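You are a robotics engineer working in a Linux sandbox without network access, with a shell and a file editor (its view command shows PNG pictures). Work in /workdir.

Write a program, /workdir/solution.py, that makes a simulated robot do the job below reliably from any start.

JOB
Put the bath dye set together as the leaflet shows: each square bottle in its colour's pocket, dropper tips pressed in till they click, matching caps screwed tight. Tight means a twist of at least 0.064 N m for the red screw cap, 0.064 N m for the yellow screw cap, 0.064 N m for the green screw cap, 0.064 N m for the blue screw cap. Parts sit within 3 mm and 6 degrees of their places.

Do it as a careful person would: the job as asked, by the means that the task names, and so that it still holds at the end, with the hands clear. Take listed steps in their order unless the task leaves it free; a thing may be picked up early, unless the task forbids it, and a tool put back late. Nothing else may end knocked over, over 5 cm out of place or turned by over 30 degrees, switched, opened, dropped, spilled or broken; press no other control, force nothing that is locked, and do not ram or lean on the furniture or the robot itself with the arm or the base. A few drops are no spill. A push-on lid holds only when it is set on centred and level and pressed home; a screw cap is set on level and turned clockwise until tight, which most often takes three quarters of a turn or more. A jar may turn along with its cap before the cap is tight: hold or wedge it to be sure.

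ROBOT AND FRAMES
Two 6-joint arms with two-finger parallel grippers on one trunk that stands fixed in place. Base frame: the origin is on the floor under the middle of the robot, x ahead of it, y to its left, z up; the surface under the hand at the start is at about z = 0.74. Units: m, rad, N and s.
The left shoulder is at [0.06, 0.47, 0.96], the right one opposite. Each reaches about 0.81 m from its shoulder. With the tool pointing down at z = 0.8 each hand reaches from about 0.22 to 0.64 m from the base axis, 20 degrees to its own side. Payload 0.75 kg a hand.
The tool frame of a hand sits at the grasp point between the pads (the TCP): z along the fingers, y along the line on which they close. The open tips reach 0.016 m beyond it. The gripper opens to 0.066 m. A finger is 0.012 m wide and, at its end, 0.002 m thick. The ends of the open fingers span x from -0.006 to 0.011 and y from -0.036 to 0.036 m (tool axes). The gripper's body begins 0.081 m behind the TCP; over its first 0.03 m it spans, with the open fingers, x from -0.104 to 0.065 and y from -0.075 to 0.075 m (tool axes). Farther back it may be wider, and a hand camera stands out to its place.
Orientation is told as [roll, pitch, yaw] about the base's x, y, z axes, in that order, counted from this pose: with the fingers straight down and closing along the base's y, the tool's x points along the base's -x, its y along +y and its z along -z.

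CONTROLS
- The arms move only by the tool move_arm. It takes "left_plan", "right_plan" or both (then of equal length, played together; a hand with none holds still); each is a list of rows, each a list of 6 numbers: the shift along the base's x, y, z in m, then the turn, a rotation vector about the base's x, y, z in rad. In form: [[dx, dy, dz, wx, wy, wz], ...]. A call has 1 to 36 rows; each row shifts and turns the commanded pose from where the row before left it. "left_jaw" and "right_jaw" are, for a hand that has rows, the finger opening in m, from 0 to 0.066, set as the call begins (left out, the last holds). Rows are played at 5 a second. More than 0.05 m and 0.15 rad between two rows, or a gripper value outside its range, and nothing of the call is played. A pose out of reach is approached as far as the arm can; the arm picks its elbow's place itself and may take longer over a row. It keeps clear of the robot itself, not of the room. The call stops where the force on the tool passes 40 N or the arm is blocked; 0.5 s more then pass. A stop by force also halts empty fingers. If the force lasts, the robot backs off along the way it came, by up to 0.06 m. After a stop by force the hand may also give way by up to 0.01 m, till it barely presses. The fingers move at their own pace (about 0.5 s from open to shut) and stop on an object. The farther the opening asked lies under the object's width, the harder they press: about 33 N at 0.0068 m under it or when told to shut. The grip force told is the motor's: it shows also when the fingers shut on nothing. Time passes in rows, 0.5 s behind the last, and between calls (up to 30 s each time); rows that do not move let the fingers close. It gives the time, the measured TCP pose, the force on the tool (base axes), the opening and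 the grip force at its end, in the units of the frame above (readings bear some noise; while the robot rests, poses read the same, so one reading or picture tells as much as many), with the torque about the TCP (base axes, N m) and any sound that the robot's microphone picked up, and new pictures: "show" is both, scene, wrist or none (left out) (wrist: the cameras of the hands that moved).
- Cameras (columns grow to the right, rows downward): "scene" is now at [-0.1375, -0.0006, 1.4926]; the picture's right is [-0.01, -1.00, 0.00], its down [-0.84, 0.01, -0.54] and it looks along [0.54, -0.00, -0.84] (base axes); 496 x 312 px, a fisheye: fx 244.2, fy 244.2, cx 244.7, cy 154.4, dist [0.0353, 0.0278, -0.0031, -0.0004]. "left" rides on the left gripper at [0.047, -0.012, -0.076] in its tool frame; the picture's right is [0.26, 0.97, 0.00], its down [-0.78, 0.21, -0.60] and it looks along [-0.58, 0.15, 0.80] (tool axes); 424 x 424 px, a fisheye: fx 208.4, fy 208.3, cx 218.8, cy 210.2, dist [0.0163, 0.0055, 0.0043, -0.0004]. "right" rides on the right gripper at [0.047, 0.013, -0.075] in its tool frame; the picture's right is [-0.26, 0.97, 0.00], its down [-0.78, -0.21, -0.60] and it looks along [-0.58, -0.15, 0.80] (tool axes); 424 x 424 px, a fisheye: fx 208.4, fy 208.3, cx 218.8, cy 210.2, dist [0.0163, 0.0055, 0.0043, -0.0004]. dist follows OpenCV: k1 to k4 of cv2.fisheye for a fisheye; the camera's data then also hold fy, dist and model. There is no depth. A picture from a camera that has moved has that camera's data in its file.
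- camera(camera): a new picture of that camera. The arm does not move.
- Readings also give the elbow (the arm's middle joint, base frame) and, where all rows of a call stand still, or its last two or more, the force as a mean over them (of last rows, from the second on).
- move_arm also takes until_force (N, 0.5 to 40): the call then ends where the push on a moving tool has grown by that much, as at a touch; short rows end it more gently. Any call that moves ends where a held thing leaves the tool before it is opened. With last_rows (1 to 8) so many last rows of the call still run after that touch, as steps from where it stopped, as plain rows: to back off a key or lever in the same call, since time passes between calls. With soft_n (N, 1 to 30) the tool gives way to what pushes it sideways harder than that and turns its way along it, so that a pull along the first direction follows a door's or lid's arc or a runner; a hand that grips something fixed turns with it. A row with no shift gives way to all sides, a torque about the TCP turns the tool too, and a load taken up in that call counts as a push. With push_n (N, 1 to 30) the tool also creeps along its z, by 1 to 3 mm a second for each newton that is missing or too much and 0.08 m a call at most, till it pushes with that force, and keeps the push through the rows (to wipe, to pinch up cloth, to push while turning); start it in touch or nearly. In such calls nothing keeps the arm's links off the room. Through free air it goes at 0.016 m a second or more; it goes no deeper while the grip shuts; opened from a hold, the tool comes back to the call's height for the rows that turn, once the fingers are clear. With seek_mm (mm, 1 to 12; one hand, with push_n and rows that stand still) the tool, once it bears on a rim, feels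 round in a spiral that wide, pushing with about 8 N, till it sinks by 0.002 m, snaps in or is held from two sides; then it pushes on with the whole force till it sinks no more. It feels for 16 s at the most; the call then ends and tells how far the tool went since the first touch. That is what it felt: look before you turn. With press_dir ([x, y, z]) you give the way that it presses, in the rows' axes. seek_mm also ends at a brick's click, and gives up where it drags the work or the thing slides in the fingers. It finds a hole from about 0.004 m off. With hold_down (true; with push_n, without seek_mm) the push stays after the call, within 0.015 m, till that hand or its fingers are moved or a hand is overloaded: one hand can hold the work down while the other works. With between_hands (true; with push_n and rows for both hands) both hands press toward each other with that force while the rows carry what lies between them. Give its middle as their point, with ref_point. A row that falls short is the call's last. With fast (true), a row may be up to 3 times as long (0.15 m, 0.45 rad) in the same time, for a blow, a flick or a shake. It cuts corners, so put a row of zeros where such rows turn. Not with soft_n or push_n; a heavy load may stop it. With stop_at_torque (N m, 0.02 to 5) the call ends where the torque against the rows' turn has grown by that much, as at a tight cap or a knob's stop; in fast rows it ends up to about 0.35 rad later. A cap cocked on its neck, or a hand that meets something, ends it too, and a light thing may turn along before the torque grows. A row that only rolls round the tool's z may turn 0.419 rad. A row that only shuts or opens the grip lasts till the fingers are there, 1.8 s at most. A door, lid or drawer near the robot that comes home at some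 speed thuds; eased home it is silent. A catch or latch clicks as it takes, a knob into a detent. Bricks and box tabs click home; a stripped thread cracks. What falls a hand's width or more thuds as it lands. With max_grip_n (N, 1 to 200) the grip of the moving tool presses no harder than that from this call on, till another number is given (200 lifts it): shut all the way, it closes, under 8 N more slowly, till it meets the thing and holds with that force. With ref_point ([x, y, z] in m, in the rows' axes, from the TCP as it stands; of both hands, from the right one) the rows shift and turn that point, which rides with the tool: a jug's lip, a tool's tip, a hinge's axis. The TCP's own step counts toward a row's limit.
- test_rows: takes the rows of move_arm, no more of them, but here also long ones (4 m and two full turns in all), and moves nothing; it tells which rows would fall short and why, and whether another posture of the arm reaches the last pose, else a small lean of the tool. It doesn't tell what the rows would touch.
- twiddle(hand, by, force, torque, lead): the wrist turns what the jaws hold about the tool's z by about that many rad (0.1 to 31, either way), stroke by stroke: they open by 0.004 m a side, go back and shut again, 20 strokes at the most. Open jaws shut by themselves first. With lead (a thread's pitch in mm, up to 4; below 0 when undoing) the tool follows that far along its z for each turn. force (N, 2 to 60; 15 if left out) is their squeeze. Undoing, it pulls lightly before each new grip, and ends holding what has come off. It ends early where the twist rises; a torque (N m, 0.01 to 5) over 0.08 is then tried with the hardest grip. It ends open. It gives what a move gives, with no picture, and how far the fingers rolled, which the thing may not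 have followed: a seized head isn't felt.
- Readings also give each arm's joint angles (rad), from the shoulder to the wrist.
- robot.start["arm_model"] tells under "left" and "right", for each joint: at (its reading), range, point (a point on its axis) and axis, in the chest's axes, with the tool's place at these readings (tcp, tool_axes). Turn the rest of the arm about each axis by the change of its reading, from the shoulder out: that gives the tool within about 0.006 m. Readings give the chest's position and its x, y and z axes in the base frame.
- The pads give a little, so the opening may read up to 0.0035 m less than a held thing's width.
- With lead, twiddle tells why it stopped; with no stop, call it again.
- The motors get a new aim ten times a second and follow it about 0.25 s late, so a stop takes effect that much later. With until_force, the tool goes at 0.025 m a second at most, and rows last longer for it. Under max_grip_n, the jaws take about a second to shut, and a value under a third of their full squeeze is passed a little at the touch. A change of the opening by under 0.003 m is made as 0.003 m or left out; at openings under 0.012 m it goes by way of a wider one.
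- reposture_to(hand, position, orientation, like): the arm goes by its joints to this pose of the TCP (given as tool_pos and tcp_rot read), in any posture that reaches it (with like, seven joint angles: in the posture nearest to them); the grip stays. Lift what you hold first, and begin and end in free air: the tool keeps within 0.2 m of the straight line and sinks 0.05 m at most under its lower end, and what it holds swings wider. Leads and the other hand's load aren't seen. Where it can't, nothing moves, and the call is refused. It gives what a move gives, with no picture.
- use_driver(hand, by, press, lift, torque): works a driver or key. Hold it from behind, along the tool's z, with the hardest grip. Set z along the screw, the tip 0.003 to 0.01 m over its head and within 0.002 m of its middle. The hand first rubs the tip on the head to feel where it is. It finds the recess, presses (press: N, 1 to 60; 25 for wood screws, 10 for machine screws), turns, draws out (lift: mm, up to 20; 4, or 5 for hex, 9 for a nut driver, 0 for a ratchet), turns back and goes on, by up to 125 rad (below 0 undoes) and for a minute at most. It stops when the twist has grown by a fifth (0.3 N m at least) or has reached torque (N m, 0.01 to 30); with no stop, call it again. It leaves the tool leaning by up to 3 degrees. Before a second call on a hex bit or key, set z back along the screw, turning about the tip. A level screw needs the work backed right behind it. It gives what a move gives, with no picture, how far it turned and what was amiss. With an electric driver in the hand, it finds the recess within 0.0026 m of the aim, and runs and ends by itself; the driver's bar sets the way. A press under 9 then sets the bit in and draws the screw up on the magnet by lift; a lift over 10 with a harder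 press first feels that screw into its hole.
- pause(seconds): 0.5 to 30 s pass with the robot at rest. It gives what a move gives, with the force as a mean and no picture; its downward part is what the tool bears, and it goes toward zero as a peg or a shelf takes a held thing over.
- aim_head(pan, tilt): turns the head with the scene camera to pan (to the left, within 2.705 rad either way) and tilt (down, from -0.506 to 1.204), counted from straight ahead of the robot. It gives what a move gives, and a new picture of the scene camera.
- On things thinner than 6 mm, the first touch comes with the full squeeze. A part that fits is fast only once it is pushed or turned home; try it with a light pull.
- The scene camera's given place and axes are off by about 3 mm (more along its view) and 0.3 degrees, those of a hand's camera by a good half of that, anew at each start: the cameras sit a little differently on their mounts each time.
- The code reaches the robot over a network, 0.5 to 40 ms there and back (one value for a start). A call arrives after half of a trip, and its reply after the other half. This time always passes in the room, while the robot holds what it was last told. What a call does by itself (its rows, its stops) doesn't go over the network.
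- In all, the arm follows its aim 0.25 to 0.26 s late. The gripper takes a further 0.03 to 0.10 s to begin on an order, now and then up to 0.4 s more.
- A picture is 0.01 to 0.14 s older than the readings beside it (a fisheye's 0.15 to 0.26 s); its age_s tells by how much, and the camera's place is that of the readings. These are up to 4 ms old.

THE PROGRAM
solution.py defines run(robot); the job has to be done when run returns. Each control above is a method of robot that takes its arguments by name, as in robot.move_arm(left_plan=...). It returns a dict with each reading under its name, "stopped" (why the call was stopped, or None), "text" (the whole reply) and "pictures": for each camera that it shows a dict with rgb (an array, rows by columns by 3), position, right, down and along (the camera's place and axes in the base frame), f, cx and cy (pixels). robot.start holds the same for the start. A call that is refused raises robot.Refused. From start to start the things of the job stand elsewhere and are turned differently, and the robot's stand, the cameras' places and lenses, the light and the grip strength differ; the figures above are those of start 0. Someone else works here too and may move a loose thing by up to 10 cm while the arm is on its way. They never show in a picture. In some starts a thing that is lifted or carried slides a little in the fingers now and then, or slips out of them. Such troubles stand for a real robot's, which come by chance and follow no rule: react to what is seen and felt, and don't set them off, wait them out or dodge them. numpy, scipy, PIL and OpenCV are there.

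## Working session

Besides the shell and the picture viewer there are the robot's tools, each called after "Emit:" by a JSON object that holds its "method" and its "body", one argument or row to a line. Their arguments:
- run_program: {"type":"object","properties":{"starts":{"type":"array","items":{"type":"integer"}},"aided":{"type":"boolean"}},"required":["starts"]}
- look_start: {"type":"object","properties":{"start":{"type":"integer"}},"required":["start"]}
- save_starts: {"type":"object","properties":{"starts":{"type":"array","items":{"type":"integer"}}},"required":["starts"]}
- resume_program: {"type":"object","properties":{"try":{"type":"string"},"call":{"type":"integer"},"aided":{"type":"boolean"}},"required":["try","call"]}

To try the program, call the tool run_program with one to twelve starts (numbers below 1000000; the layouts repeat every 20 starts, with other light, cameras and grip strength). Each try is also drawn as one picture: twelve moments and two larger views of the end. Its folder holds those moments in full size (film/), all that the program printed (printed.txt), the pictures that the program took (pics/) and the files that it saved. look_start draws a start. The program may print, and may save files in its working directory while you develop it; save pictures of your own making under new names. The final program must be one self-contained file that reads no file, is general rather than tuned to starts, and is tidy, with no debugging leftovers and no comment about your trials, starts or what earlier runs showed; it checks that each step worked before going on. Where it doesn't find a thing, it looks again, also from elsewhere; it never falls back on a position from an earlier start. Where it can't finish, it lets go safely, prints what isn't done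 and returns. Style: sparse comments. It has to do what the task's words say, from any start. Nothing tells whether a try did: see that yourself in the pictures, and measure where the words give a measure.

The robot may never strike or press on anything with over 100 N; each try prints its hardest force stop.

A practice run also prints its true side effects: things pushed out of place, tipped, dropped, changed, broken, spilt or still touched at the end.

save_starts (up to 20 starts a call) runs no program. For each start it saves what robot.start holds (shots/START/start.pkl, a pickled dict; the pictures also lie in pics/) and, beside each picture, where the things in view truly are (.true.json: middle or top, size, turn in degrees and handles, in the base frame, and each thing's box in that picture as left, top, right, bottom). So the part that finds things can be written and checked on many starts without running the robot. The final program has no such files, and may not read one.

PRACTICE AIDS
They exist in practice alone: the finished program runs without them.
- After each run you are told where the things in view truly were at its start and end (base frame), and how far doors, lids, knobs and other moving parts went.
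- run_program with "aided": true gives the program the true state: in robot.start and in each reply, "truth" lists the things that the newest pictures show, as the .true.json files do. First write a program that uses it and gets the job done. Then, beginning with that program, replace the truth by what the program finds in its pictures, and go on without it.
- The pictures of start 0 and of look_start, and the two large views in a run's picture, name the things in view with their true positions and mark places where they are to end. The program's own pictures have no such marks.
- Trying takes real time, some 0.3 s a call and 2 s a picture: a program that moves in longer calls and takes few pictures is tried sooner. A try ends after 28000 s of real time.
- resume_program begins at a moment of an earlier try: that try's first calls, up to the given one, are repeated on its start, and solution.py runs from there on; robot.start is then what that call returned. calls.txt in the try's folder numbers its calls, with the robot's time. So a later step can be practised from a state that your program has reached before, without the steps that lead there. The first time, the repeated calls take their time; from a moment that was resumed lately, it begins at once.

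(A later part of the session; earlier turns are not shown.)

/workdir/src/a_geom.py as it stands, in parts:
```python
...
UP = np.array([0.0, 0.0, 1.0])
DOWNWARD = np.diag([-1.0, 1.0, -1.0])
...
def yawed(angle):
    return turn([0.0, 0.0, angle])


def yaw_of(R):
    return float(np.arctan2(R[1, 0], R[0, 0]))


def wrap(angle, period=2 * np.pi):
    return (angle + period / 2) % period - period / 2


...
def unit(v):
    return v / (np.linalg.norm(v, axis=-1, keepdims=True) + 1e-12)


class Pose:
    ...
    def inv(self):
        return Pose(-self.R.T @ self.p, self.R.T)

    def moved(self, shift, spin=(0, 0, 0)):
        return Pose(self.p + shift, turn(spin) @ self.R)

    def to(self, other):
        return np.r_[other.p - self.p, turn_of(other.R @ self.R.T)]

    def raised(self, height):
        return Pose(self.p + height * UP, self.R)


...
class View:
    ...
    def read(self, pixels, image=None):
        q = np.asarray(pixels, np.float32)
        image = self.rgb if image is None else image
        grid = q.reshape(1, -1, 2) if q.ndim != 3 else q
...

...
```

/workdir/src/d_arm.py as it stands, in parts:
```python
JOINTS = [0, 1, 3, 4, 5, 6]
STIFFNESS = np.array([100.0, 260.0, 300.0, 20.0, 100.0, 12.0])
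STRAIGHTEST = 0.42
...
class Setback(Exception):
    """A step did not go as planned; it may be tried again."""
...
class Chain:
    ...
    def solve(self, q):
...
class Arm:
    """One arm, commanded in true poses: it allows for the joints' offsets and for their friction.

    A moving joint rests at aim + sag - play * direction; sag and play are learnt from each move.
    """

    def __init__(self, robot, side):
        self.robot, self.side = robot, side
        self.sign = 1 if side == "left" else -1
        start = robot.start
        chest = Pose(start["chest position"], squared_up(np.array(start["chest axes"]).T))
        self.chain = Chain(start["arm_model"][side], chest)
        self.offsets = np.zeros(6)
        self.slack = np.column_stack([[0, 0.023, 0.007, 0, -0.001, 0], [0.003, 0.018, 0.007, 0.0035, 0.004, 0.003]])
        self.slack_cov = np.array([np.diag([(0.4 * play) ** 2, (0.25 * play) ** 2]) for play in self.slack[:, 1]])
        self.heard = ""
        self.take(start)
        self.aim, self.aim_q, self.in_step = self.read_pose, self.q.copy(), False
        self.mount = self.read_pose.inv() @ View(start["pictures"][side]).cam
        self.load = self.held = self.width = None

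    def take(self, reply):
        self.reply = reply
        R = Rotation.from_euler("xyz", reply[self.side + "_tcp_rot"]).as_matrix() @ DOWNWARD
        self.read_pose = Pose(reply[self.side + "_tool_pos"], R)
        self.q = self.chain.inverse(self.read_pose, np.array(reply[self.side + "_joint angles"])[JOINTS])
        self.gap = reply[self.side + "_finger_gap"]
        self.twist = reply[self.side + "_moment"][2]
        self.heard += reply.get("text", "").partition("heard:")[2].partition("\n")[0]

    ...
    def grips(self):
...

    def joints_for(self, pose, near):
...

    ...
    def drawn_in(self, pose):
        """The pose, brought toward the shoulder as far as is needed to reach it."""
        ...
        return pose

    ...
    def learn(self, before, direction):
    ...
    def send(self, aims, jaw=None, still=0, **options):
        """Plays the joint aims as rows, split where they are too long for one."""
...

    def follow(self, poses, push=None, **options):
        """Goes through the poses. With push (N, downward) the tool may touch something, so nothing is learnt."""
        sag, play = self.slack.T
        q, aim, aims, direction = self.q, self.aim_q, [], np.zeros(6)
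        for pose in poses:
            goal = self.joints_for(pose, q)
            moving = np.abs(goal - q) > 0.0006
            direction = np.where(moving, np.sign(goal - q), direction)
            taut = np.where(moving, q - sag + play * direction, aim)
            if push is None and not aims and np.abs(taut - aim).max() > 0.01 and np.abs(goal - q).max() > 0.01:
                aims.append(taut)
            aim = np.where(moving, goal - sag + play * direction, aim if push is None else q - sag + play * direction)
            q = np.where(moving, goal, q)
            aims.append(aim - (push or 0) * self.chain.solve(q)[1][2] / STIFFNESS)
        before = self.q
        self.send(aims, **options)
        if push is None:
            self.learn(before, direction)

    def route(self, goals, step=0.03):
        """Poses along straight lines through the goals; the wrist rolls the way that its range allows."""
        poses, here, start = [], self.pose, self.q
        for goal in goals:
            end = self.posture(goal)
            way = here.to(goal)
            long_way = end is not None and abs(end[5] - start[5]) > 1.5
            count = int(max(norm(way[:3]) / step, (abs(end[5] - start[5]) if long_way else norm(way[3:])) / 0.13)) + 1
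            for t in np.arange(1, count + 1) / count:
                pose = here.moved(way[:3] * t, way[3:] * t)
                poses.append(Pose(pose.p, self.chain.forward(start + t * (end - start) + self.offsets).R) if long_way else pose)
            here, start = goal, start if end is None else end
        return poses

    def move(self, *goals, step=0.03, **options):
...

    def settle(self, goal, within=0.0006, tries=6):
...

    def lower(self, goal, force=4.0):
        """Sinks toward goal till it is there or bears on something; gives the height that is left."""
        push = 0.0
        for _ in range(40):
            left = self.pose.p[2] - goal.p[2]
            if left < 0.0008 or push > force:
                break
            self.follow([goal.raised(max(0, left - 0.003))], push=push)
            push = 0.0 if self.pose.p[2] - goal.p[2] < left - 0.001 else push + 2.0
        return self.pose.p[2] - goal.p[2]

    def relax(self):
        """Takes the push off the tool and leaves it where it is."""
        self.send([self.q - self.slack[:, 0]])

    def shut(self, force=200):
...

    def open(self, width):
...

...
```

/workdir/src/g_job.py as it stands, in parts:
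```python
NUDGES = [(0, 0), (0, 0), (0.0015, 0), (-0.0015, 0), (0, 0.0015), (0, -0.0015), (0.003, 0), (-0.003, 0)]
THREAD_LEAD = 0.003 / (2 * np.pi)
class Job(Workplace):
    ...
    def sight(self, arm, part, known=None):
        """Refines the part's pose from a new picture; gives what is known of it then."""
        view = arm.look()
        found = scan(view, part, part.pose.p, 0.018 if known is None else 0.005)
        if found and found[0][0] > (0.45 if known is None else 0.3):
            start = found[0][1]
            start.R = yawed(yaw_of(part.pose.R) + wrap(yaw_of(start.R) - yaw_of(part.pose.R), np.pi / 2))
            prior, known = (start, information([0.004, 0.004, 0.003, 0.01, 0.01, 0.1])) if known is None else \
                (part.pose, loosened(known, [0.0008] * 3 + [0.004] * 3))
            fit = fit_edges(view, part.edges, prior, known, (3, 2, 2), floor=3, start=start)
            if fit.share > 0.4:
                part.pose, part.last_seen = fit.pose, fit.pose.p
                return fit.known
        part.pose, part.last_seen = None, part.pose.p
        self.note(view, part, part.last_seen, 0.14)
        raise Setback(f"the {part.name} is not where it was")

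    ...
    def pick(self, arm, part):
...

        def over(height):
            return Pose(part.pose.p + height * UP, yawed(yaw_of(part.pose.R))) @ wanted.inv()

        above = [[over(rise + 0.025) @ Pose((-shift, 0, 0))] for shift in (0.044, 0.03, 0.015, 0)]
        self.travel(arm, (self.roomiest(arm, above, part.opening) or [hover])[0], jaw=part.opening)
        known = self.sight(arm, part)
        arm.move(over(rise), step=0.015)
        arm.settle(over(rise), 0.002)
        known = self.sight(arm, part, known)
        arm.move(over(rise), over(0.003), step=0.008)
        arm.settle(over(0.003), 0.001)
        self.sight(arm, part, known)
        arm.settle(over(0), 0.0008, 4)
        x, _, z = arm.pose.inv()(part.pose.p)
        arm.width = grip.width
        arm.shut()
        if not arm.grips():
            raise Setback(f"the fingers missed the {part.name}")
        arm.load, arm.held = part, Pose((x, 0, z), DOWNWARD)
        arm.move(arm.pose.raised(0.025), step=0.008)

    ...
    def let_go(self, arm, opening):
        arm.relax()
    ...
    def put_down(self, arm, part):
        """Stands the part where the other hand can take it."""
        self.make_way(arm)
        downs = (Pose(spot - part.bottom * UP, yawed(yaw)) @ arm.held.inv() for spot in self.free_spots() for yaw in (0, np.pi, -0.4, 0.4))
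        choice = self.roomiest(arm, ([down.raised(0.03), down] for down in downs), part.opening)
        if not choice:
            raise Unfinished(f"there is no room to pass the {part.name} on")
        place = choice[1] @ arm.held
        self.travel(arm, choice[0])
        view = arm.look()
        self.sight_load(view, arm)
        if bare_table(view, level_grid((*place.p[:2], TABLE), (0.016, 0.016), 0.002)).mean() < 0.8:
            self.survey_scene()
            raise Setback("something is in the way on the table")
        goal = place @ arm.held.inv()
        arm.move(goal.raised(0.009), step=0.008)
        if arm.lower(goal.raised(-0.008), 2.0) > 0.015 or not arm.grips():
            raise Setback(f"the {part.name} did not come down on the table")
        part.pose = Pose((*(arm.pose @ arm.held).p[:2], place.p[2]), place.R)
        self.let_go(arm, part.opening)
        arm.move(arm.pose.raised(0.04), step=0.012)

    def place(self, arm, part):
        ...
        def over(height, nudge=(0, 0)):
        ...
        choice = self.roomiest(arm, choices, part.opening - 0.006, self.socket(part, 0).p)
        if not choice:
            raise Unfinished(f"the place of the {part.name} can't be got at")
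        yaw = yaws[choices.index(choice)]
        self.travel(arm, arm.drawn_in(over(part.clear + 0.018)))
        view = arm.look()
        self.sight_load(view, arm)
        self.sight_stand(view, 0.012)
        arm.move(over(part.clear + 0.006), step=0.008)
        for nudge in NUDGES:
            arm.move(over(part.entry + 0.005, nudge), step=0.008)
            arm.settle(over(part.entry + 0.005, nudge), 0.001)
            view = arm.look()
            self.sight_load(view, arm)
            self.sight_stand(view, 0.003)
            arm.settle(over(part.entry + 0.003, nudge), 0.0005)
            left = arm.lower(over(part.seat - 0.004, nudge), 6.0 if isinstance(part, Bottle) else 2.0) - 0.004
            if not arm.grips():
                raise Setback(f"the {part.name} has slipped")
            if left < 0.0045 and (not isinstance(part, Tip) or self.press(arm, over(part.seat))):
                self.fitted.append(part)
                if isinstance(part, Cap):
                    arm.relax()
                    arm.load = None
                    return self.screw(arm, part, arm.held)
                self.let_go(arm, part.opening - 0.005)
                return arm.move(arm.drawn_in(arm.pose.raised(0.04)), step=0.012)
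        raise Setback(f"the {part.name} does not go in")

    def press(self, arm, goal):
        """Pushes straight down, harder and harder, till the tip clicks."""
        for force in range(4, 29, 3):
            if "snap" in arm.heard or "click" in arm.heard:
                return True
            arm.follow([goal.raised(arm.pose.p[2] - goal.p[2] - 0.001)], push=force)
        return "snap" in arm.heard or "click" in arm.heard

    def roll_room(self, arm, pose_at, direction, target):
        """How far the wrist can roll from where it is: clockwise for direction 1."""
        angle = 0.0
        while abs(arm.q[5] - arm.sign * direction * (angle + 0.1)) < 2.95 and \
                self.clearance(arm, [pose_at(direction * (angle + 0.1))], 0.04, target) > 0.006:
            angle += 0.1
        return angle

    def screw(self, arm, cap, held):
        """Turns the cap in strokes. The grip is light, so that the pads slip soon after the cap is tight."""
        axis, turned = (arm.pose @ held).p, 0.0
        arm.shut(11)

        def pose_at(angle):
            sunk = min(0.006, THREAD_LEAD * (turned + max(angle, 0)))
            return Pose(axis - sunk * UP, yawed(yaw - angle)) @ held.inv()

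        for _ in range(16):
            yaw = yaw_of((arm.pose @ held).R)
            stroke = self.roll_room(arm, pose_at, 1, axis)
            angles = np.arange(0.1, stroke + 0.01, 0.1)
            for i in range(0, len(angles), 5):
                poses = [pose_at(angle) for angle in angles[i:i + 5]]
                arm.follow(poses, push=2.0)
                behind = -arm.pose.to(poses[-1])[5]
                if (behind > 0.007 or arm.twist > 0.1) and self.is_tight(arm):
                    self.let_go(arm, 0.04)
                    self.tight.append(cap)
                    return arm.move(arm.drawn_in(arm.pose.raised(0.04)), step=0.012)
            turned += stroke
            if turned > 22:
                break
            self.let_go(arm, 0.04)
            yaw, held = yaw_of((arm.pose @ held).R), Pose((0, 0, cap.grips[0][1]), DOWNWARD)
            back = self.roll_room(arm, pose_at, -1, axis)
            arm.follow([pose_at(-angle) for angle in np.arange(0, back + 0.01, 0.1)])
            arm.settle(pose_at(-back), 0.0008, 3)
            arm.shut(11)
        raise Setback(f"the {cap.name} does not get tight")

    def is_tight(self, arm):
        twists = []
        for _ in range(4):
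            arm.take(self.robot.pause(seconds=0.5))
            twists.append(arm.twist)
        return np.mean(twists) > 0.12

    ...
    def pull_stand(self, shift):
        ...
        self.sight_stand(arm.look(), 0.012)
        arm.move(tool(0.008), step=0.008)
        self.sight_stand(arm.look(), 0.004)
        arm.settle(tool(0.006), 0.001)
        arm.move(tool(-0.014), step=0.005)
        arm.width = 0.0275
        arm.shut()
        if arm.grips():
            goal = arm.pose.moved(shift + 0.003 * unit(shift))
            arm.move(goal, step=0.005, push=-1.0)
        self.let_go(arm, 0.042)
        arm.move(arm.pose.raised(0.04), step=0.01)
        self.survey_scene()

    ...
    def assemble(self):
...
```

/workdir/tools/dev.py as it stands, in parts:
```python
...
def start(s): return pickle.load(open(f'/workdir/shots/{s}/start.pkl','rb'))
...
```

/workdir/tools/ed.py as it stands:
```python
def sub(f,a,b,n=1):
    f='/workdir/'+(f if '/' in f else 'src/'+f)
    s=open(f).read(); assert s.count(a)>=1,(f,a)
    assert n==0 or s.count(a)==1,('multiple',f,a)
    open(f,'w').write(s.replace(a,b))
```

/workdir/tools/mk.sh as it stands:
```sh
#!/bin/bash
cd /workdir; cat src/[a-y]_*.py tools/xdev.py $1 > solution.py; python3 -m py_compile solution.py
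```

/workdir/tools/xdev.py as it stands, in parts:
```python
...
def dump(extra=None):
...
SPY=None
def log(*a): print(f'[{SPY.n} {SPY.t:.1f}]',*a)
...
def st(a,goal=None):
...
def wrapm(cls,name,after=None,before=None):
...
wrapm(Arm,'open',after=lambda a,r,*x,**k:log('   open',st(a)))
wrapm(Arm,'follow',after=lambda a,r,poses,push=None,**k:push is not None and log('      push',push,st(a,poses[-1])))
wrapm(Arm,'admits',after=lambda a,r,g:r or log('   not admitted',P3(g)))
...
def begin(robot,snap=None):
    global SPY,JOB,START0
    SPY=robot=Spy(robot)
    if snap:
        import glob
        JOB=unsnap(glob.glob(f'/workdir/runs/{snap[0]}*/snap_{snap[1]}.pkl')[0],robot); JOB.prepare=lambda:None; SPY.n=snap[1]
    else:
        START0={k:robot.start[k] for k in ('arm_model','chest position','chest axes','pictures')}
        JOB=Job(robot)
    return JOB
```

```bash
cd /workdir && python3 - <<'EOF'
exec(open('tools/ed.py').read())
s=open('src/d_arm.py').read()
a=s.index('    def follow(self'); b=s.index('    def route(self')
s=s[:a]+'''    def follow(self, poses, **options):
        """Goes through the poses in free air."""
        sag, play = self.slack.T
        q, aim, aims, direction = self.q, self.aim_q, [], np.zeros(6)
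        for pose in poses:
            goal = self.joints_for(pose, q)
            moving = np.abs(goal - q) > 0.0006
            direction = np.where(moving, np.sign(goal - q), direction)
            taut = np.where(moving, q - sag + play * direction, aim)
            if not aims and np.abs(taut - aim).max() > 0.01 and np.abs(goal - q).max() > 0.01:
                aims.append(taut)
            aim = np.where(moving, goal - sag + play * direction, aim)
            q = np.where(moving, goal, q)
            aims.append(aim)
        before = self.q
        self.send(aims, **options)
        self.learn(before, direction)

    def bear(self, poses, push=0.0, **options):
        """Goes through the poses as on the last way down, pushing downward with that many newtons."""
        q, aims = self.q, []
        for pose in poses:
            q = self.joints_for(pose, q)
            aims.append(q + self.lead - push * self.chain.solve(q)[1][2] / STIFFNESS)
        self.send(aims, **options)

'''+s[b:]
a=s.index('    def lower(self'); b=s.index('    def relax(self')
s=s[:a]+'''    def lower(self, goal, force=4.0):
        """Sinks toward goal till it is there or bears on something with that force; gives the height that is left."""
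        self.move(goal.raised(self.pose.p[2] - goal.p[2] - 0.002))
        self.lead, free = self.aim_q - self.q, min(self.push, 5.0)
        height = left = self.pose.p[2] - goal.p[2]
        while height > 0:
            height, before = max(0.0, height - 0.003), left
            self.bear([goal.raised(height)])
            left = self.pose.p[2] - goal.p[2]
            if self.push > free + force + (8.0 if before - left > 0.0015 else 0.0):
                break
        return left

'''+s[b:]
s=s.replace('''        self.twist = reply[self.side + "_moment"][2]
''','''        self.push, self.twist = reply[self.side + "_force"][2], reply[self.side + "_moment"][2]
''')
s=s.replace('''        self.heard = ""
''','''        self.lead, self.heard = np.zeros(6), ""
''')
s=s.replace("STIFFNESS = np.array([100.0, 260.0, 300.0, 20.0, 100.0, 12.0])","STIFFNESS = np.array([100.0, 320.0, 300.0, 20.0, 85.0, 12.0])")
s=s.replace('''    A moving joint rests at aim + sag - play * direction; sag and play are learnt from each move.''','''    A moving joint rests at aim + sag - play * direction; sag and play are learnt from each free move.''')
open('src/d_arm.py','w').write(s)

sub('g_job.py','''            start.R = yawed(yaw_of(part.pose.R) + wrap(yaw_of(start.R) - yaw_of(part.pose.R), np.pi / 2))
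''','''            spin = wrap(yaw_of(start.R) - yaw_of(part.pose.R), np.pi / 2) if isinstance(part, Bottle) else 0.0
            start.R = yawed(yaw_of(part.pose.R) + spin)
''')
sub('g_job.py','''        arm.settle(over(rise), 0.002)
        known = self.sight(arm, part, known)
        arm.move(over(rise), over(0.003), step=0.008)
        arm.settle(over(0.003), 0.001)
        self.sight(arm, part, known)
        arm.settle(over(0), 0.0008, 4)
''','''        arm.settle(over(rise), 0.0025)
        self.sight(arm, part, known)
        arm.move(over(rise), over(0.004), step=0.008)
        arm.settle(over(0), 0.0008, 4)
''')
sub('g_job.py','''        arm.move(over(part.clear + 0.006), step=0.008)
        for nudge in NUDGES:
            arm.move(over(part.entry + 0.005, nudge), step=0.008)
            arm.settle(over(part.entry + 0.005, nudge), 0.001)
''','''        arm.move(over(part.clear + 0.008), step=0.008)
        for nudge in NUDGES:
            arm.settle(over(part.entry + 0.007, nudge), 0.0015)
''')
sub('g_job.py','''            arm.settle(over(part.entry + 0.003, nudge), 0.0005)
            left = arm.lower(over(part.seat - 0.004, nudge), 6.0 if isinstance(part, Bottle) else 2.0) - 0.004
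''','''            arm.settle(over(part.entry + 0.005, nudge), 0.0006, 4)
            left = arm.lower(over(part.seat - 0.005, nudge), 6.0 if isinstance(part, Bottle) else 3.5) - 0.005
''')
sub('g_job.py','''            if left < 0.0045 and (not isinstance(part, Tip) or self.press(arm, over(part.seat))):''','''            if left < 0.0055 and (not isinstance(part, Tip) or self.press(arm, over(part.seat, nudge))):''')
sub('g_job.py','''        for force in range(4, 29, 3):
            if "snap" in arm.heard or "click" in arm.heard:
                return True
            arm.follow([goal.raised(arm.pose.p[2] - goal.p[2] - 0.001)], push=force)
''','''        for force in range(8, 30, 3):
            if "snap" in arm.heard or "click" in arm.heard:
                return True
            arm.bear([goal.raised(arm.pose.p[2] - goal.p[2])], force)
''')
sub('g_job.py','''                if isinstance(part, Cap):
                    arm.relax()
''','''                if isinstance(part, Cap):
''')
sub('g_job.py','''        arm.move(goal.raised(0.009), step=0.008)
        if arm.lower(goal.raised(-0.008), 2.0) > 0.015''','''        arm.move(goal.raised(0.009), step=0.008)
        if arm.lower(goal.raised(-0.008), 3.5) > 0.015''')
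sub('g_job.py','''            goal = arm.pose.moved(shift + 0.003 * unit(shift))
            arm.move(goal, step=0.005, push=-1.0)
''','''            arm.move(arm.pose.moved(shift + 0.003 * unit(shift) + 0.001 * UP), step=0.005)
''')
s=open('src/g_job.py').read()
a=s.index('    def screw(self'); b=s.index('    def is_tight(self')
s=s[:a]+'''    def screw(self, arm, cap, held):
        """Turns the cap in strokes. The grip is light, so that the pads slip soon after the cap is tight."""
        axis, turned = (arm.pose @ held).p, 0.0

        def pose_at(angle):
            sunk = min(0.006, THREAD_LEAD * (turned + max(angle, 0)))
            return Pose(axis - sunk * UP, yawed(yaw - angle)) @ held.inv()

        for _ in range(16):
            arm.shut(11)
            yaw = yaw_of((arm.pose @ held).R)
            stroke = self.roll_room(arm, pose_at, 1, axis)
            angles = np.arange(0.125, stroke + 0.01, 0.125)
            for i in range(0, len(angles), 6):
                poses = [pose_at(angle) for angle in angles[i:i + 6]]
                arm.bear(poses, 2.5)
                behind = -arm.pose.to(poses[-1])[5]
                if (behind > 0.015 or arm.twist > 0.1) and self.is_tight(arm):
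                    self.let_go(arm, 0.04)
                    self.tight.append(cap)
                    return arm.move(arm.drawn_in(arm.pose.raised(0.04)), step=0.012)
            turned += stroke
            if turned > 22:
                break
            arm.bear([pose_at(0).moved((0, 0, 0), -stroke * UP)], jaw=0.04, still=1)
            yaw, held = yaw_of((arm.pose @ held).R), Pose((0, 0, cap.grips[0][1]), DOWNWARD)
            back = self.roll_room(arm, pose_at, -1, axis)
            arm.bear([pose_at(-angle) for angle in np.arange(0, back + 0.01, 0.125)])
        raise Setback(f"the {cap.name} does not get tight")

'''+s[b:]
s=s.replace('''(angle + 0.1)) < 2.95 and''','''(angle + 0.125)) < 2.95 and''').replace('''direction * (angle + 0.1))], 0.04, target) > 0.006:
            angle += 0.1''','''direction * (angle + 0.125))], 0.04, target) > 0.006:
            angle += 0.125''')
open('src/g_job.py','w').write(s)
sub('tools/xdev.py',"wrapm(Arm,'follow',after=lambda a,r,poses,push=None,**k:push is not None and log('      push',push,st(a,poses[-1])))","wrapm(Arm,'bear',after=lambda a,r,poses,push=0,**k:log('      bear',push,st(a,poses[-1]),'q5 %.2f'%a.q[5]))")
EOF
grep -n "def screw" -A32 src/g_job.py | head -5
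cat > tools/mkr.sh <<'EOF'
#!/bin/bash
# mkr.sh RUN CALL : build for a resume
cat > /workdir/tools/m2.py <<EOT
def run(robot):
    job=begin(robot,snap=('$1',$2))
    try: job.assemble()
    finally: dump(); log('END pictures',SPY.pics)
EOT
/workdir/tools/mk.sh tools/m2.py
EOF
chmod +x tools/mkr.sh; tools/mkr.sh 019 348
```

```text
239:    def screw(self, arm, cap, held):
240-        """Turns the cap in strokes. The grip is light, so that the pads slip soon after the cap is tight."""
241-        axis, turned = (arm.pose @ held).p, 0.0
242-
243-        def pose_at(angle):
```

```bash
cd /workdir && python3 - <<'EOF'
exec(open('tools/ed.py').read())
sub('g_job.py','''            arm.bear([pose_at(0).moved((0, 0, 0), -stroke * UP)], jaw=0.04, still=1)
''','''            arm.open(0.04)
''')
EOF
tools/mkr.sh 019 348
```

```text
(no output)
```

Emit:
{"method": "resume_program", "body": {
  "try": "019_start7",
  "call": 348,
  "aided": true
}}

```text
start 7: the program crashed; ended at 380 s after 0 calls; force stops 0; side effects: none; picture: runs/022_start7/film.png
truly, at the start (base frame, m): dye stand middle [0.331, -0.03, 0.757], turned -94.0 degrees; red stock bottle middle [0.222, 0.261, 0.782], turned -85.0 degrees; yellow stock bottle middle [0.217, 0.393, 0.782], turned -93.0 degrees; green stock bottle middle [0.225, 0.195, 0.782], turned -84.0 degrees; blue stock bottle middle [0.22, 0.327, 0.782], turned -90.0 degrees; dropper tip middle [0.334, -0.273, 0.764], turned -90.0 degrees; red screw cap middle [0.271, -0.327, 0.764], turned -90.0 degrees; dropper tip middle [0.334, -0.329, 0.764], turned -90.0 degrees; yellow screw cap middle [0.27, -0.447, 0.764], turned -90.0 degrees; dropper tip middle [0.334, -0.385, 0.764], turned -90.0 degrees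; green screw cap middle [0.271, -0.267, 0.764], turned -90.0 degrees; dropper tip middle [0.333, -0.441, 0.764], turned -90.0 degrees; blue screw cap middle [0.271, -0.387, 0.764], turned -90.0 degrees; spare cup middle [0.465, -0.06, 0.763], turned -90.0 degrees; spare cup middle [0.48, 0.04, 0.763], turned -90.0 degrees; measuring jug middle [0.465, -0.225, 0.812], turned -90.0 degrees
truly, at the end (base frame, m): dye stand middle [0.331, -0.03, 0.757], turned -94.0 degrees; red stock bottle middle [0.345, 0.062, 0.788], turned -4.0 degrees; yellow stock bottle middle [0.341, 0.001, 0.788], turned -3.0 degrees; green stock bottle middle [0.338, -0.061, 0.788], turned -4.0 degrees; blue stock bottle middle [0.334, -0.123, 0.788], turned -3.0 degrees; dropper tip middle [0.334, -0.273, 0.764], turned -90.0 degrees; red screw cap middle [0.271, -0.327, 0.764], turned -90.0 degrees; dropper tip middle [0.334, -0.329, 0.764], turned -90.0 degrees; yellow screw cap middle [0.27, -0.447, 0.764], turned -90.0 degrees; dropper tip middle [0.334, -0.385, 0.764], turned -90.0 degrees; green screw cap middle [0.271, -0.267, 0.764], turned -90.0 degrees; blue screw cap middle [0.271, -0.387, 0.764], turned -90.0 degrees; measuring jug middle [0.465, -0.225, 0.812], turned -90.0 degrees; spare cup middle [0.465, -0.06, 0.763], turned -90.0 degrees; spare cup middle [0.48, 0.04, 0.763], turned -90.0 degrees; dye set leaflet middle [0.399, 0.329, 0.873], turned -89.0 degrees
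[348 0.0] END pictures 0
Traceback (most recent call last):
  File "solution.py", line 1507, in run
    try: job.assemble()
         ~~~~~~~~~~~~^^
  File "solution.py", line 1376, in assemble
    self.advance(part)
    ~~~~~~~~~~~~^^^^^^
  File "solution.py", line 1443, in g
    if before: before(self,*a,**k)
               ~~~~~~^^^^^^^^^^^^^
  File "solution.py", line 1484, in <lambda>
    wrapm(Job,'advance',before=lambda j,p:snapshot(p.name))
                                          ~~~~~~~~^^^^^^^^
  File "solution.py", line 1461, in snapshot
    with open(f'snap_{SPY.n}.pkl','wb') as f: Pk(f).dump(S)
                                              ~~~~~~~~~~^^^
AttributeError: Can't get local object 'begin.<locals>.<lambda>'
```

```bash
cd /workdir && sed -i 's/JOB.prepare=lambda:None/Job.prepare=lambda s:None/' tools/xdev.py && tools/mkr.sh 019 348
```

```text
(no output)
```

Emit:
{"method": "resume_program", "body": {
  "try": "019_start7",
  "call": 348,
  "aided": true
}}

```text
start 7: the program crashed; ended at 2330 s after 2372 calls; force stops 0; side effects: none; picture: runs/023_start7/film.png
truly, at the start (base frame, m): dye stand middle [0.331, -0.03, 0.757], turned -94.0 degrees; red stock bottle middle [0.222, 0.261, 0.782], turned -85.0 degrees; yellow stock bottle middle [0.217, 0.393, 0.782], turned -93.0 degrees; green stock bottle middle [0.225, 0.195, 0.782], turned -84.0 degrees; blue stock bottle middle [0.22, 0.327, 0.782], turned -90.0 degrees; dropper tip middle [0.334, -0.273, 0.764], turned -90.0 degrees; red screw cap middle [0.271, -0.327, 0.764], turned -90.0 degrees; dropper tip middle [0.334, -0.329, 0.764], turned -90.0 degrees; yellow screw cap middle [0.27, -0.447, 0.764], turned -90.0 degrees; dropper tip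 middle [0.334, -0.385, 0.764], turned -90.0 degrees; green screw cap middle [0.271, -0.267, 0.764], turned -90.0 degrees; dropper tip middle [0.333, -0.441, 0.764], turned -90.0 degrees; blue screw cap middle [0.271, -0.387, 0.764], turned -90.0 degrees; spare cup middle [0.465, -0.06, 0.763], turned -90.0 degrees; spare cup middle [0.48, 0.04, 0.763], turned -90.0 degrees; measuring jug middle [0.465, -0.225, 0.812], turned -90.0 degrees
truly, at the end (base frame, m): dye stand middle [0.331, -0.03, 0.757], turned -94.0 degrees; red stock bottle middle [0.345, 0.062, 0.788], turned -4.0 degrees; yellow stock bottle middle [0.341, 0.0, 0.788], turned -3.0 degrees; green stock bottle middle [0.337, -0.062, 0.788], turned -3.0 degrees; blue stock bottle middle [0.332, -0.123, 0.788], turned -4.0 degrees; dropper tip middle [0.345, 0.062, 0.834], turned 87.0 degrees; red screw cap middle [0.273, -0.326, 0.764], turned -90.0 degrees; dropper tip middle [0.341, 0.0, 0.834], turned -96.0 degrees; yellow screw cap middle [0.304, -0.425, 0.764], turned -90.0 degrees; dropper tip middle [0.337, -0.062, 0.834], turned -96.0 degrees; green screw cap middle [0.273, -0.266, 0.764], turned -90.0 degrees; blue screw cap middle [0.273, -0.386, 0.764], turned -90.0 degrees; dye set leaflet middle [0.399, 0.329, 0.873], turned -89.0 degrees; cap tray middle [0.301, -0.357, 0.748], turned -90.0 degrees; bottle tray middle [0.221, 0.294, 0.745], turned -88.0 degrees; measuring jug middle [0.465, -0.225, 0.812], turned -90.0 degrees
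ar 0 right p [ 354.49 -124.12  847.85] err [-0.94  0.19 -0.83] [-0.34  0.3   0.17] F [0.6, 1.4, 2.2] Mz -0.03 gap 10.0 g 24.6 q5 -2.34
[2707 2315.2]       bear 0 right p [ 354.48 -124.11  844.65] err [-0.94  0.2  -1.28] [-0.34  0.3   0.29] F [0.3, 1.5, 2.8] Mz 0.01 gap 10.0 g 24.1 q5 -2.34
[2707 2315.2]    lowered left -1.3 right p [ 354.48 -124.11  844.65] err [-0.94  0.2  -1.28] [-0.34  0.3   0.29] F [0.3, 1.5, 2.8] Mz 0.01 gap 10.0 g 24.1
[2708 2316.1]       bear 8 right p [ 353.81 -126.79  837.35] err [-2.31 -2.39 -7.31] [-0.95  0.44  0.4 ] F [0.1, 1.0, 4.7] Mz -0.03 gap 10.0 g 23.8 q5 -2.34
[2709 2316.9]       bear 11 right p [ 355.2  -126.56  837.08] err [-0.92 -2.17 -0.26] [-0.85  0.09  0.45] F [1.3, 0.3, 20.6] Mz 0.03 gap 10.0 g 24.4 q5 -2.34
[2710 2317.6]       bear 14 right p [ 355.8  -126.55  837.  ] err [-0.32 -2.15 -0.08] [-0.8  -0.08  0.5 ] F [-1.3, -1.3, 21.0] Mz 0.02 gap 10.0 g 23.5 q5 -2.34
[2711 2318.4]       bear 17 right p [ 356.   -126.53  836.91] err [-0.12 -2.14 -0.09] [-0.75 -0.2   0.95] F [-1.1, -1.5, 21.3] Mz 0.03 gap 10.0 g 24.0 q5 -2.35
[2712 2319.3]       bear 20 right p [ 356.8  -126.61  836.15] err [ 0.68 -2.22 -0.77] [-0.7  -0.48  0.95] F [0.5, 0.8, 23.0] Mz 0.02 gap 9.8 g 24.0 q5 -2.35
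[2713 2320.1]       bear 23 right p [ 356.7  -126.8   835.95] err [ 0.58 -2.41 -0.2 ] [-0.81 -0.48  0.96] F [0.1, 0.4, 26.9] Mz 0.05 gap 9.8 g 24.5 q5 -2.35
[2714 2321.0]       bear 26 right p [ 356.5  -126.9   835.75] err [ 0.38 -2.51 -0.2 ] [-0.81 -0.48  0.96] F [-0.8, -1.2, 24.2] Mz 0.02 gap 9.8 g 24.1 q5 -2.35
[2715 2322.4] move_arm TEXT heard: thud stopped in row 1 (right hand): the held thing left the tool; the commanded pose is now the measured one
Trying again: the right arm was stopped: stopped in row 1 (right hand): the held thing left the tool; the commanded pose is now the measured one.
[2717 2324.3]    open right p [ 357.95 -138.02  820.14] F [-0.4, -0.8, -3.0] Mz -0.01 gap 12.0 g 0.1
[2720 2330.0] END pictures 154
Traceback (most recent call last):
  File "solution.py", line 1507, in run
    try: job.assemble()
         ~~~~~~~~~~~~^^
  File "solution.py", line 1381, in assemble
    raise Unfinished(f"the {part.name} could not be fitted")
<run_path>.Unfinished: the dropper tip of the blue bottle could not be fitted
```

```bash
cd /workdir; grep -n "SNAP\|Trying\|heard\|==" runs/023_start7/printed.txt | cut -c1-200 | head -70; sed -n '1,75p' runs/023_start7/printed.txt | cut -c1-250
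```

```text
1:[348 0.0] SNAP dropper tip of the red bottle
8:[351 384.9] == pick right dropper tip of the red bottle [ 340.51 -272.58  754.8 ] yaw 0.0
19:[367 408.0] == put_down right dropper tip of the red bottle [ 338.5  -272.77  759.01] yaw 180.0
27:[380 426.6] SNAP dropper tip of the red bottle
28:[380 426.6] == pick left dropper tip of the red bottle [261.43  58.17 750.8 ] yaw 0.0
39:[397 449.0] == place left dropper tip of the red bottle [260.05  57.72 751.6 ] yaw -0.0
55:[415 463.6] move_arm TEXT heard: snap
58:[418 466.9] SNAP dropper tip of the yellow bottle
59:[418 466.9] == pick right dropper tip of the yellow bottle [ 340.62 -330.34  754.8 ] yaw 0.0
69:[433 491.1] == place right dropper tip of the yellow bottle [ 338.78 -329.37  759.39] yaw -180.0
191:[571 602.3] move_arm TEXT heard: snap
194:[574 606.0] SNAP dropper tip of the green bottle
195:[574 606.0] == pick right dropper tip of the green bottle [ 338.96 -386.06  754.8 ] yaw 0.0
205:[584 619.5] == place right dropper tip of the green bottle [ 339.38 -385.58  759.06] yaw -180.0
329:Trying again: the dropper tip of the green bottle does not go in.
330:[717 726.8] SNAP dropper tip of the green bottle
331:[717 726.8] == place right dropper tip of the green bottle [ 339.38 -385.58  759.06] yaw -180.0
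458:Trying again: the dropper tip of the green bottle does not go in.
459:[857 836.9] SNAP dropper tip of the green bottle
460:[857 836.9] == place right dropper tip of the green bottle [ 339.38 -385.58  759.06] yaw -180.0
600:Trying again: the dropper tip of the green bottle does not go in.
601:[1006 954.7] SNAP dropper tip of the green bottle
602:[1006 954.7] == place right dropper tip of the green bottle [ 339.38 -385.58  759.06] yaw -180.0
742:Trying again: the dropper tip of the green bottle does not go in.
743:[1165 1079.6] SNAP dropper tip of the green bottle
744:[1165 1079.6] == place right dropper tip of the green bottle [ 339.38 -385.58  759.06] yaw -180.0
856:[1289 1177.6] move_arm TEXT heard: snap
859:[1292 1181.0] SNAP dropper tip of the blue bottle
860:[1292 1181.0] == pick right dropper tip of the blue bottle [ 338.44 -442.25  754.8 ] yaw 0.0
870:[1305 1197.2] == place right dropper tip of the blue bottle [ 340.75 -441.11  759.22] yaw 171.9
1010:Trying again: the dropper tip of the blue bottle does not go in.
1011:[1460 1323.3] SNAP dropper tip of the blue bottle
1012:[1460 1323.3] == place right dropper tip of the blue bottle [ 340.75 -441.11  759.22] yaw 171.9
1159:Trying again: the dropper tip of the blue bottle does not go in.
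1160:[1620 1452.5] SNAP dropper tip of the blue bottle
1161:[1620 1452.5] == place right dropper tip of the blue bottle [ 340.75 -441.11  759.22] yaw 171.9
1300:Trying again: the dropper tip of the blue bottle does not go in.
1301:[1780 1581.1] SNAP dropper tip of the blue bottle
1302:[1780 1581.1] == place right dropper tip of the blue bottle [ 340.75 -441.11  759.22] yaw 171.9
1438:Trying again: the dropper tip of the blue bottle does not go in.
1439:[1931 1702.2] SNAP dropper tip of the blue bottle
1440:[1931 1702.2] == place right dropper tip of the blue bottle [ 340.75 -441.11  759.22] yaw 171.9
1578:Trying again: the dropper tip of the blue bottle does not go in.
1579:[2084 1822.8] SNAP dropper tip of the blue bottle
1580:[2084 1822.8] == place right dropper tip of the blue bottle [ 340.75 -441.11  759.22] yaw 171.9
1702:Trying again: the dropper tip of the blue bottle does not go in.
1703:[2218 1927.2] SNAP dropper tip of the blue bottle
1704:[2218 1927.2] == place right dropper tip of the blue bottle [ 340.75 -441.11  759.22] yaw 171.9
1834:Trying again: the dropper tip of the blue bottle does not go in.
1835:[2360 2038.5] SNAP dropper tip of the blue bottle
1836:[2360 2038.5] == place right dropper tip of the blue bottle [ 340.75 -441.11  759.22] yaw 171.9
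1940:Trying again: the dropper tip of the blue bottle does not go in.
1941:[2474 2129.1] SNAP dropper tip of the blue bottle
1942:[2474 2129.1] == place right dropper tip of the blue bottle [ 340.75 -441.11  759.22] yaw 171.9
2070:Trying again: the dropper tip of the blue bottle does not go in.
2071:[2610 2238.2] SNAP dropper tip of the blue bottle
2072:[2610 2238.2] == place right dropper tip of the blue bottle [ 340.75 -441.11  759.22] yaw 171.9
2165:[2715 2322.4] move_arm TEXT heard: thud stopped in row 1 (right hand): the held thing left the tool; the commanded pose is now the measured one
2166:Trying again: the right arm was stopped: stopped in row 1 (right hand): the held thing left the tool; the commanded pose is now the measured one.
[348 0.0] SNAP dropper tip of the red bottle
[351 384.9]       scan dropper tip red 0.18 [(0.82, [341.0, -273.0]), (0.81, [341.0, -330.0]), (0.79, [339.0, -386.0]), (0.77, [338.0, -442.0]), (0.33, [415.0, -354.0]), (0.31, [313.0, -407.0])]
[351 384.9]       scan cap red 0.18 [(0.92, [276.0, -326.0]), (0.34, [443.0, -335.0]), (0.34, [358.0, -162.0]), (0.34, [248.0, -505.0])]
[351 384.9]       scan cap yellow 0.18 [(0.85, [275.0, -448.0])]
[351 384.9]       scan cap green 0.18 [(0.83, [275.0, -267.0])]
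[351 384.9]       scan cap blue 0.18 [(0.87, [275.0, -388.0])]
[351 384.9]    noted [('dropper tip of the red', [341.0, -273.0]), ('dropper tip of the yel', [341.0, -330.0]), ('dropper tip of the gre', [339.0, -386.0]), ('dropper tip of the blu', [338.0, -442.0]), ('red cap', [276.0, -326.0]), ('yellow cap', [27
[351 384.9] == pick right dropper tip of the red bottle [ 340.51 -272.58  754.8 ] yaw 0.0
[352 387.9]    open right p [ 294.   -338.09  928.23] F [4.0, 3.1, 0.3] Mz 0.03 gap 32.0 g 0.1
[355 395.1]       scan dropper tip red 0.018 [(0.74, [338.0, -272.0])]
[355 395.1]    v1 fit sight 90/100 at [ 338.15 -272.63  758.11] moved [-0.02 -0.83  3.31] [-0.04  0.02  0.  ]
[355 395.1]       in tool [48.03 -2.07 64.64] dropper tip [0.334, -0.273, 0.764] y-90 t0; dropper tip [0.334, -0.329, 0.764] y-90 t0; dropper tip [0.334, -0.385, 0.764] y-90 t0; dropper tip [0.333, -0.441, 0.764] y-90 t0
[358 398.9]    settled right p [ 335.77 -272.41  802.9 ] err [ 1.02  0.22 -1.21] [-0.29  0.17 -0.07] F [1.0, 0.8, 1.9] Mz -0.01 gap 32.0 g 0.2
[360 399.9]       scan dropper tip red 0.005 [(0.87, [337.0, -273.0])]
[360 399.9]    v2 fit sight 88/101 at [ 338.5  -272.77  759.01] moved [ 0.35 -0.14  0.9 ] [ 0.06 -0.1  -0.  ]
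[360 399.9]       in tool [ 3.26 -0.16 43.48] 
[365 404.9]    settled right p [ 334.84 -274.02  775.18] err [-0.26 -1.26 -3.33] [-0.21  0.35 -0.21] F [-4.4, -2.6, 1.3] Mz 0.01 gap 32.0 g 0.1
[366 406.4]    shut right p [ 335.54 -274.35  775.07] F [-2.7, -0.4, 0.7] Mz 0.01 gap 11.7 g 23.5
[367 408.0] == put_down right dropper tip of the red bottle [ 338.5  -272.77  759.01] yaw 180.0
[372 418.1]    v3 fit sight_load 31/39 at [259.24  52.99 774.87] moved [-0.28  0.31 -0.1 ] [-0.02  0.13 -0.  ]
[372 418.1]       held [ 4.03  0.31 16.23] [ 0.02  0.13 -0.  ] | [([0.258, 0.053, 0.78], 2)]
[375 421.1]       bear 0 right p [265.17  57.22 768.18] err [ 0.18  0.53 -0.37] [ 0.27 -0.1   0.31] F [1.2, 3.0, 1.6] Mz 0.02 gap 11.7 g 23.9 q5 1.16
[376 421.8]       bear 0 right p [265.15  57.64 766.7 ] err [0.16 0.95 1.15] [ 0.39 -0.26  0.32] F [1.1, 2.4, 4.2] Mz 0.02 gap 11.7 g 24.1 q5 1.16
[377 422.6]       bear 0 right p [265.35  57.74 766.6 ] err [0.36 1.05 4.06] [ 0.5  -0.26  0.38] F [1.0, 4.1, 13.4] Mz 0.03 gap 11.7 g 23.9 q5 1.16
[377 422.6]    lowered left 7.6 right p [265.35  57.74 766.6 ] err [0.36 1.05 7.56] [ 0.5  -0.26  0.38] F [1.0, 4.1, 13.4] Mz 0.03 gap 11.7 g 23.9
[379 425.0]    open right p [265.23  57.84 766.71] F [-2.7, -6.5, -0.7] Mz -0.04 gap 31.7 g 0.0
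[380 426.6] SNAP dropper tip of the red bottle
[380 426.6] == pick left dropper tip of the red bottle [261.43  58.17 750.8 ] yaw 0.0
[382 432.6]    open left p [217.99 400.39 986.34] F [1.1, 2.1, -0.4] Mz -0.02 gap 32.2 g 0.2
[386 437.8]       scan dropper tip red 0.018 [(0.87, [261.0, 58.0])]
[386 437.8]    v4 fit sight 99/102 at [260.72  57.73 752.08] moved [ 0.07 -0.44  1.28] [-0.04 -0.04  0.  ]
[386 437.8]       in tool [47.31 -0.81 67.51] dropper tip [0.26, 0.059, 0.756] y91 t0; dropper tip [0.334, -0.329, 0.764] y-90 t0; dropper tip [0.334, -0.385, 0.764] y-90 t0; dropper tip [0.333, -0.442, 0.764] y-90 t0
[388 440.2]    settled left p [263.14  58.07 797.27] err [-0.98  0.35 -0.81] [-0.04  0.06 -0.1 ] F [3.5, -5.9, -1.9] Mz -0.01 gap 32.2 g 0.1
[390 441.3]       scan dropper tip red 0.005 [(0.82, [259.0, 58.0])]
[390 441.3]    v5 fit sight 87/102 at [260.05  57.72 751.6 ] moved [-0.67 -0.01 -0.48] [ 0.   -0.12 -0.  ]
[390 441.3]       in tool [ 2.54 -0.12 45.77] 
[395 446.1]    settled left p [262.89  58.16 770.22] err [-0.56  0.43 -0.88] [ 0.21 -0.08 -0.05] F [0.8, 0.3, -2.1] Mz -0.04 gap 32.2 g 0.0
[396 447.7]    shut left p [263.42  56.57 770.72] F [1.4, -1.1, 0.5] Mz 0.05 gap 11.7 g 24.0
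[397 449.0] == place left dropper tip of the red bottle [260.05  57.72 751.6 ] yaw -0.0
[400 452.3]    v6 fit sight_load 24/33 at [342.61  60.76 856.62] moved [-0.58  0.06 -0.69] [-0.    0.04 -0.  ]
[400 452.3]       held [ 3.45  0.02 19.31] [ 0.    0.04 -0.  ] | [([0.343, 0.061, 0.862], 0)]
[400 452.3]    v6 fit sight_stand 247/272 at [332.54 -30.71 774.04] moved [-2.19 -0.79 -1.05] [ 0.21 -0.09  0.15]
[401 453.4]    settled left p [347.95  60.86 865.02] err [-0.78 -0.42  1.45] [0.24 0.15 0.03] F [0.2, 0.5, 1.7] Mz -0.01 gap 11.7 g 23.6
[403 454.5]    v7 fit sight_load 24/34 at [344.38  61.34 845.74] moved [-0.3  -0.06  0.32] [0.01 0.1  0.  ]
[403 454.5]       held [ 3.75 -0.05 18.99] [ 0.    0.14 -0.  ] | [([0.345, 0.062, 0.85], 0)]
[403 454.5]    v7 fit sight_stand 234/235 at [332.5  -30.72 774.06] moved [-0.04 -0.01  0.02] [-0.03 -0.   -0.06]
[407 457.6]    settled left p [349.27  61.28 861.62] err [ 0.22 -0.1   0.4 ] [-0.08 -0.03 -0.08] F [-0.1, 2.4, -3.1] Mz -0.03 gap 11.7 g 23.6
[409 459.1]       bear 0 left p [347.08  62.07 854.82] err [-1.98  0.66 -0.49] [ 0.27  0.01 -0.06] F [-2.9, 3.8, 1.3] Mz 0.03 gap 11.7 g 24.0 q5 0.93
[410 459.9]       bear 0 left p [347.8   62.27 851.83] err [-1.27  0.86 -0.48] [ 0.34  0.12 -0.05] F [-2.4, 2.9, 1.3] Mz 0.01 gap 11.7 g 23.7 q5 0.93
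[411 460.6]       bear 0 left p [348.1   61.97 850.23] err [-0.96  0.56  0.92] [ 0.34  0.12 -0.05] F [-1.7, 1.5, 1.6] Mz 0.02 gap 11.7 g 23.8 q5 0.93
[412 461.4]       bear 0 left p [348.02  61.56 849.34] err [-1.05  0.16  3.03] [ 0.16  0.12 -0.05] F [-4.2, 2.2, 4.6] Mz -0.01 gap 11.7 g 23.5 q5 0.93
[413 462.1]       bear 0 left p [349.03  60.78 849.13] err [-0.03 -0.63  5.82] [-0.07 -0.1  -0.05] F [-1.8, 1.4, 9.7] Mz 0.05 gap 11.7 g 23.9 q5 0.93
[413 462.1]    lowered left 6.1 left p [349.03  60.78 849.13] err [-0.03 -0.63  6.11] [-0.07 -0.1  -0.05] F [-1.8, 1.4, 9.7] Mz 0.05 gap 11.7 g 23.9
[414 462.9]       bear 8 left p [348.63  60.97 849.04] err [-0.43 -0.43 -0.1 ] [-0.07  0.02 -0.05] F [-0.5, 0.9, 8.4] Mz 0.02 gap 11.7 g 24.4 q5 0.93
[415 463.6] move_arm TEXT heard: snap
[415 463.6]       bear 11 left p [348.23  61.16 848.04] err [-0.83 -0.24 -1.  ] [-0.01  0.13  0.07] F [2.2, -2.1, 13.4] Mz -0.01 gap 11.7 g 23.6 q5 0.93
[417 465.3]    open left p [348.52  61.47 849.04] F [-2.4, 3.1, -0.7] Mz 0.01 gap 26.7 g 0.2
[418 466.9] SNAP dropper tip of the yellow bottle
[418 466.9] == pick right dropper tip of the yellow bottle [ 340.62 -330.34  754.8 ] yaw 0.0
[422 478.9]       scan dropper tip yellow 0.018 [(0.8, [338.0, -329.0])]
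[422 478.9]    v8 fit sight 90/100 at [ 338.4  -329.07  758.4 ] moved [ 0.07 -0.26  3.6 ] [-0.02 -0.05 -0.  ]
[422 478.9]       in tool [47.03 -0.74 61.84] dropper tip [0.345, 0.062, 0.834] y87 t0; dropper tip [0.334, -0.329, 0.764] y-90 t0; dropper tip [0.334, -0.385, 0.764] y-90 t0; dropper tip [0.333, -0.442, 0.764] y-90 t0
[425 482.6]    settled right p [ 333.2  -328.82  801.51] err [-1.8   0.26 -2.89] [-0.24  0.36  0.32] F [1.4, 0.4, 2.7] Mz 0.04 gap 31.7 g 0.1
[427 483.7]       scan dropper tip yellow 0.005 [(0.87, [338.0, -329.0])]
[427 483.7]    v9 fit sight 90/101 at [ 338.78 -329.37  759.39] moved [ 0.38 -0.3   0.99] [-0.01 -0.05  0.  ]
[427 483.7]       in tool [ 6.37  0.24 41.77] 
[431 488.0]    settled right p [ 334.9  -329.3   777.51] err [-0.48  0.08 -1.37] [-0.1   0.29  0.05] F [-3.9, -1.2, 2.2] Mz 0.01 gap 31.7 g 0.1
[432 489.6]    shut right p [ 335.81 -330.28  777.02] F [-3.9, -2.0, 1.3] Mz 0.0 gap 11.7 g 24.3
[433 491.1] == place right dropper tip of the yellow bottle [ 338.78 -329.37  759.39] yaw -180.0
[436 496.0]    v10 fit sight_load 23/40 at [341.7  -2.9 850.6] moved [-0.46  0.16  0.76] [-0.    0.12 -0.  ]
[436 496.0]       held [ 3.5  -0.13 17.35] [-0.01 -0.12  0.  ] | [([0.339, -0.003, 0.855], 1)]
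[436 496.0]    v10 fit sight_stand 220/259 at [336.97 -27.8  777.67] moved [4.47 2.92 3.61] [-0.21  0.32 -0.12]
[439 498.7]    settled right p [343.53   3.81 862.98] err [ 0.3   0.87 -1.94] [-0.12  0.19  0.12] F [5.6, 9.3, -1.2] Mz -0.01 gap 11.7 g 24.0
[441 499.7]    v11 fit sight_load 25/40 at [347.06   3.33 845.53] moved [-0.1   0.13 -0.09] [ 0.    0.09 -0.  ]
[441 499.7]       held [ 3.39 -0.25 17.44] [-0.01 -0.21  0.  ] | [([0.344, 0.003, 0.85], 0)]
```

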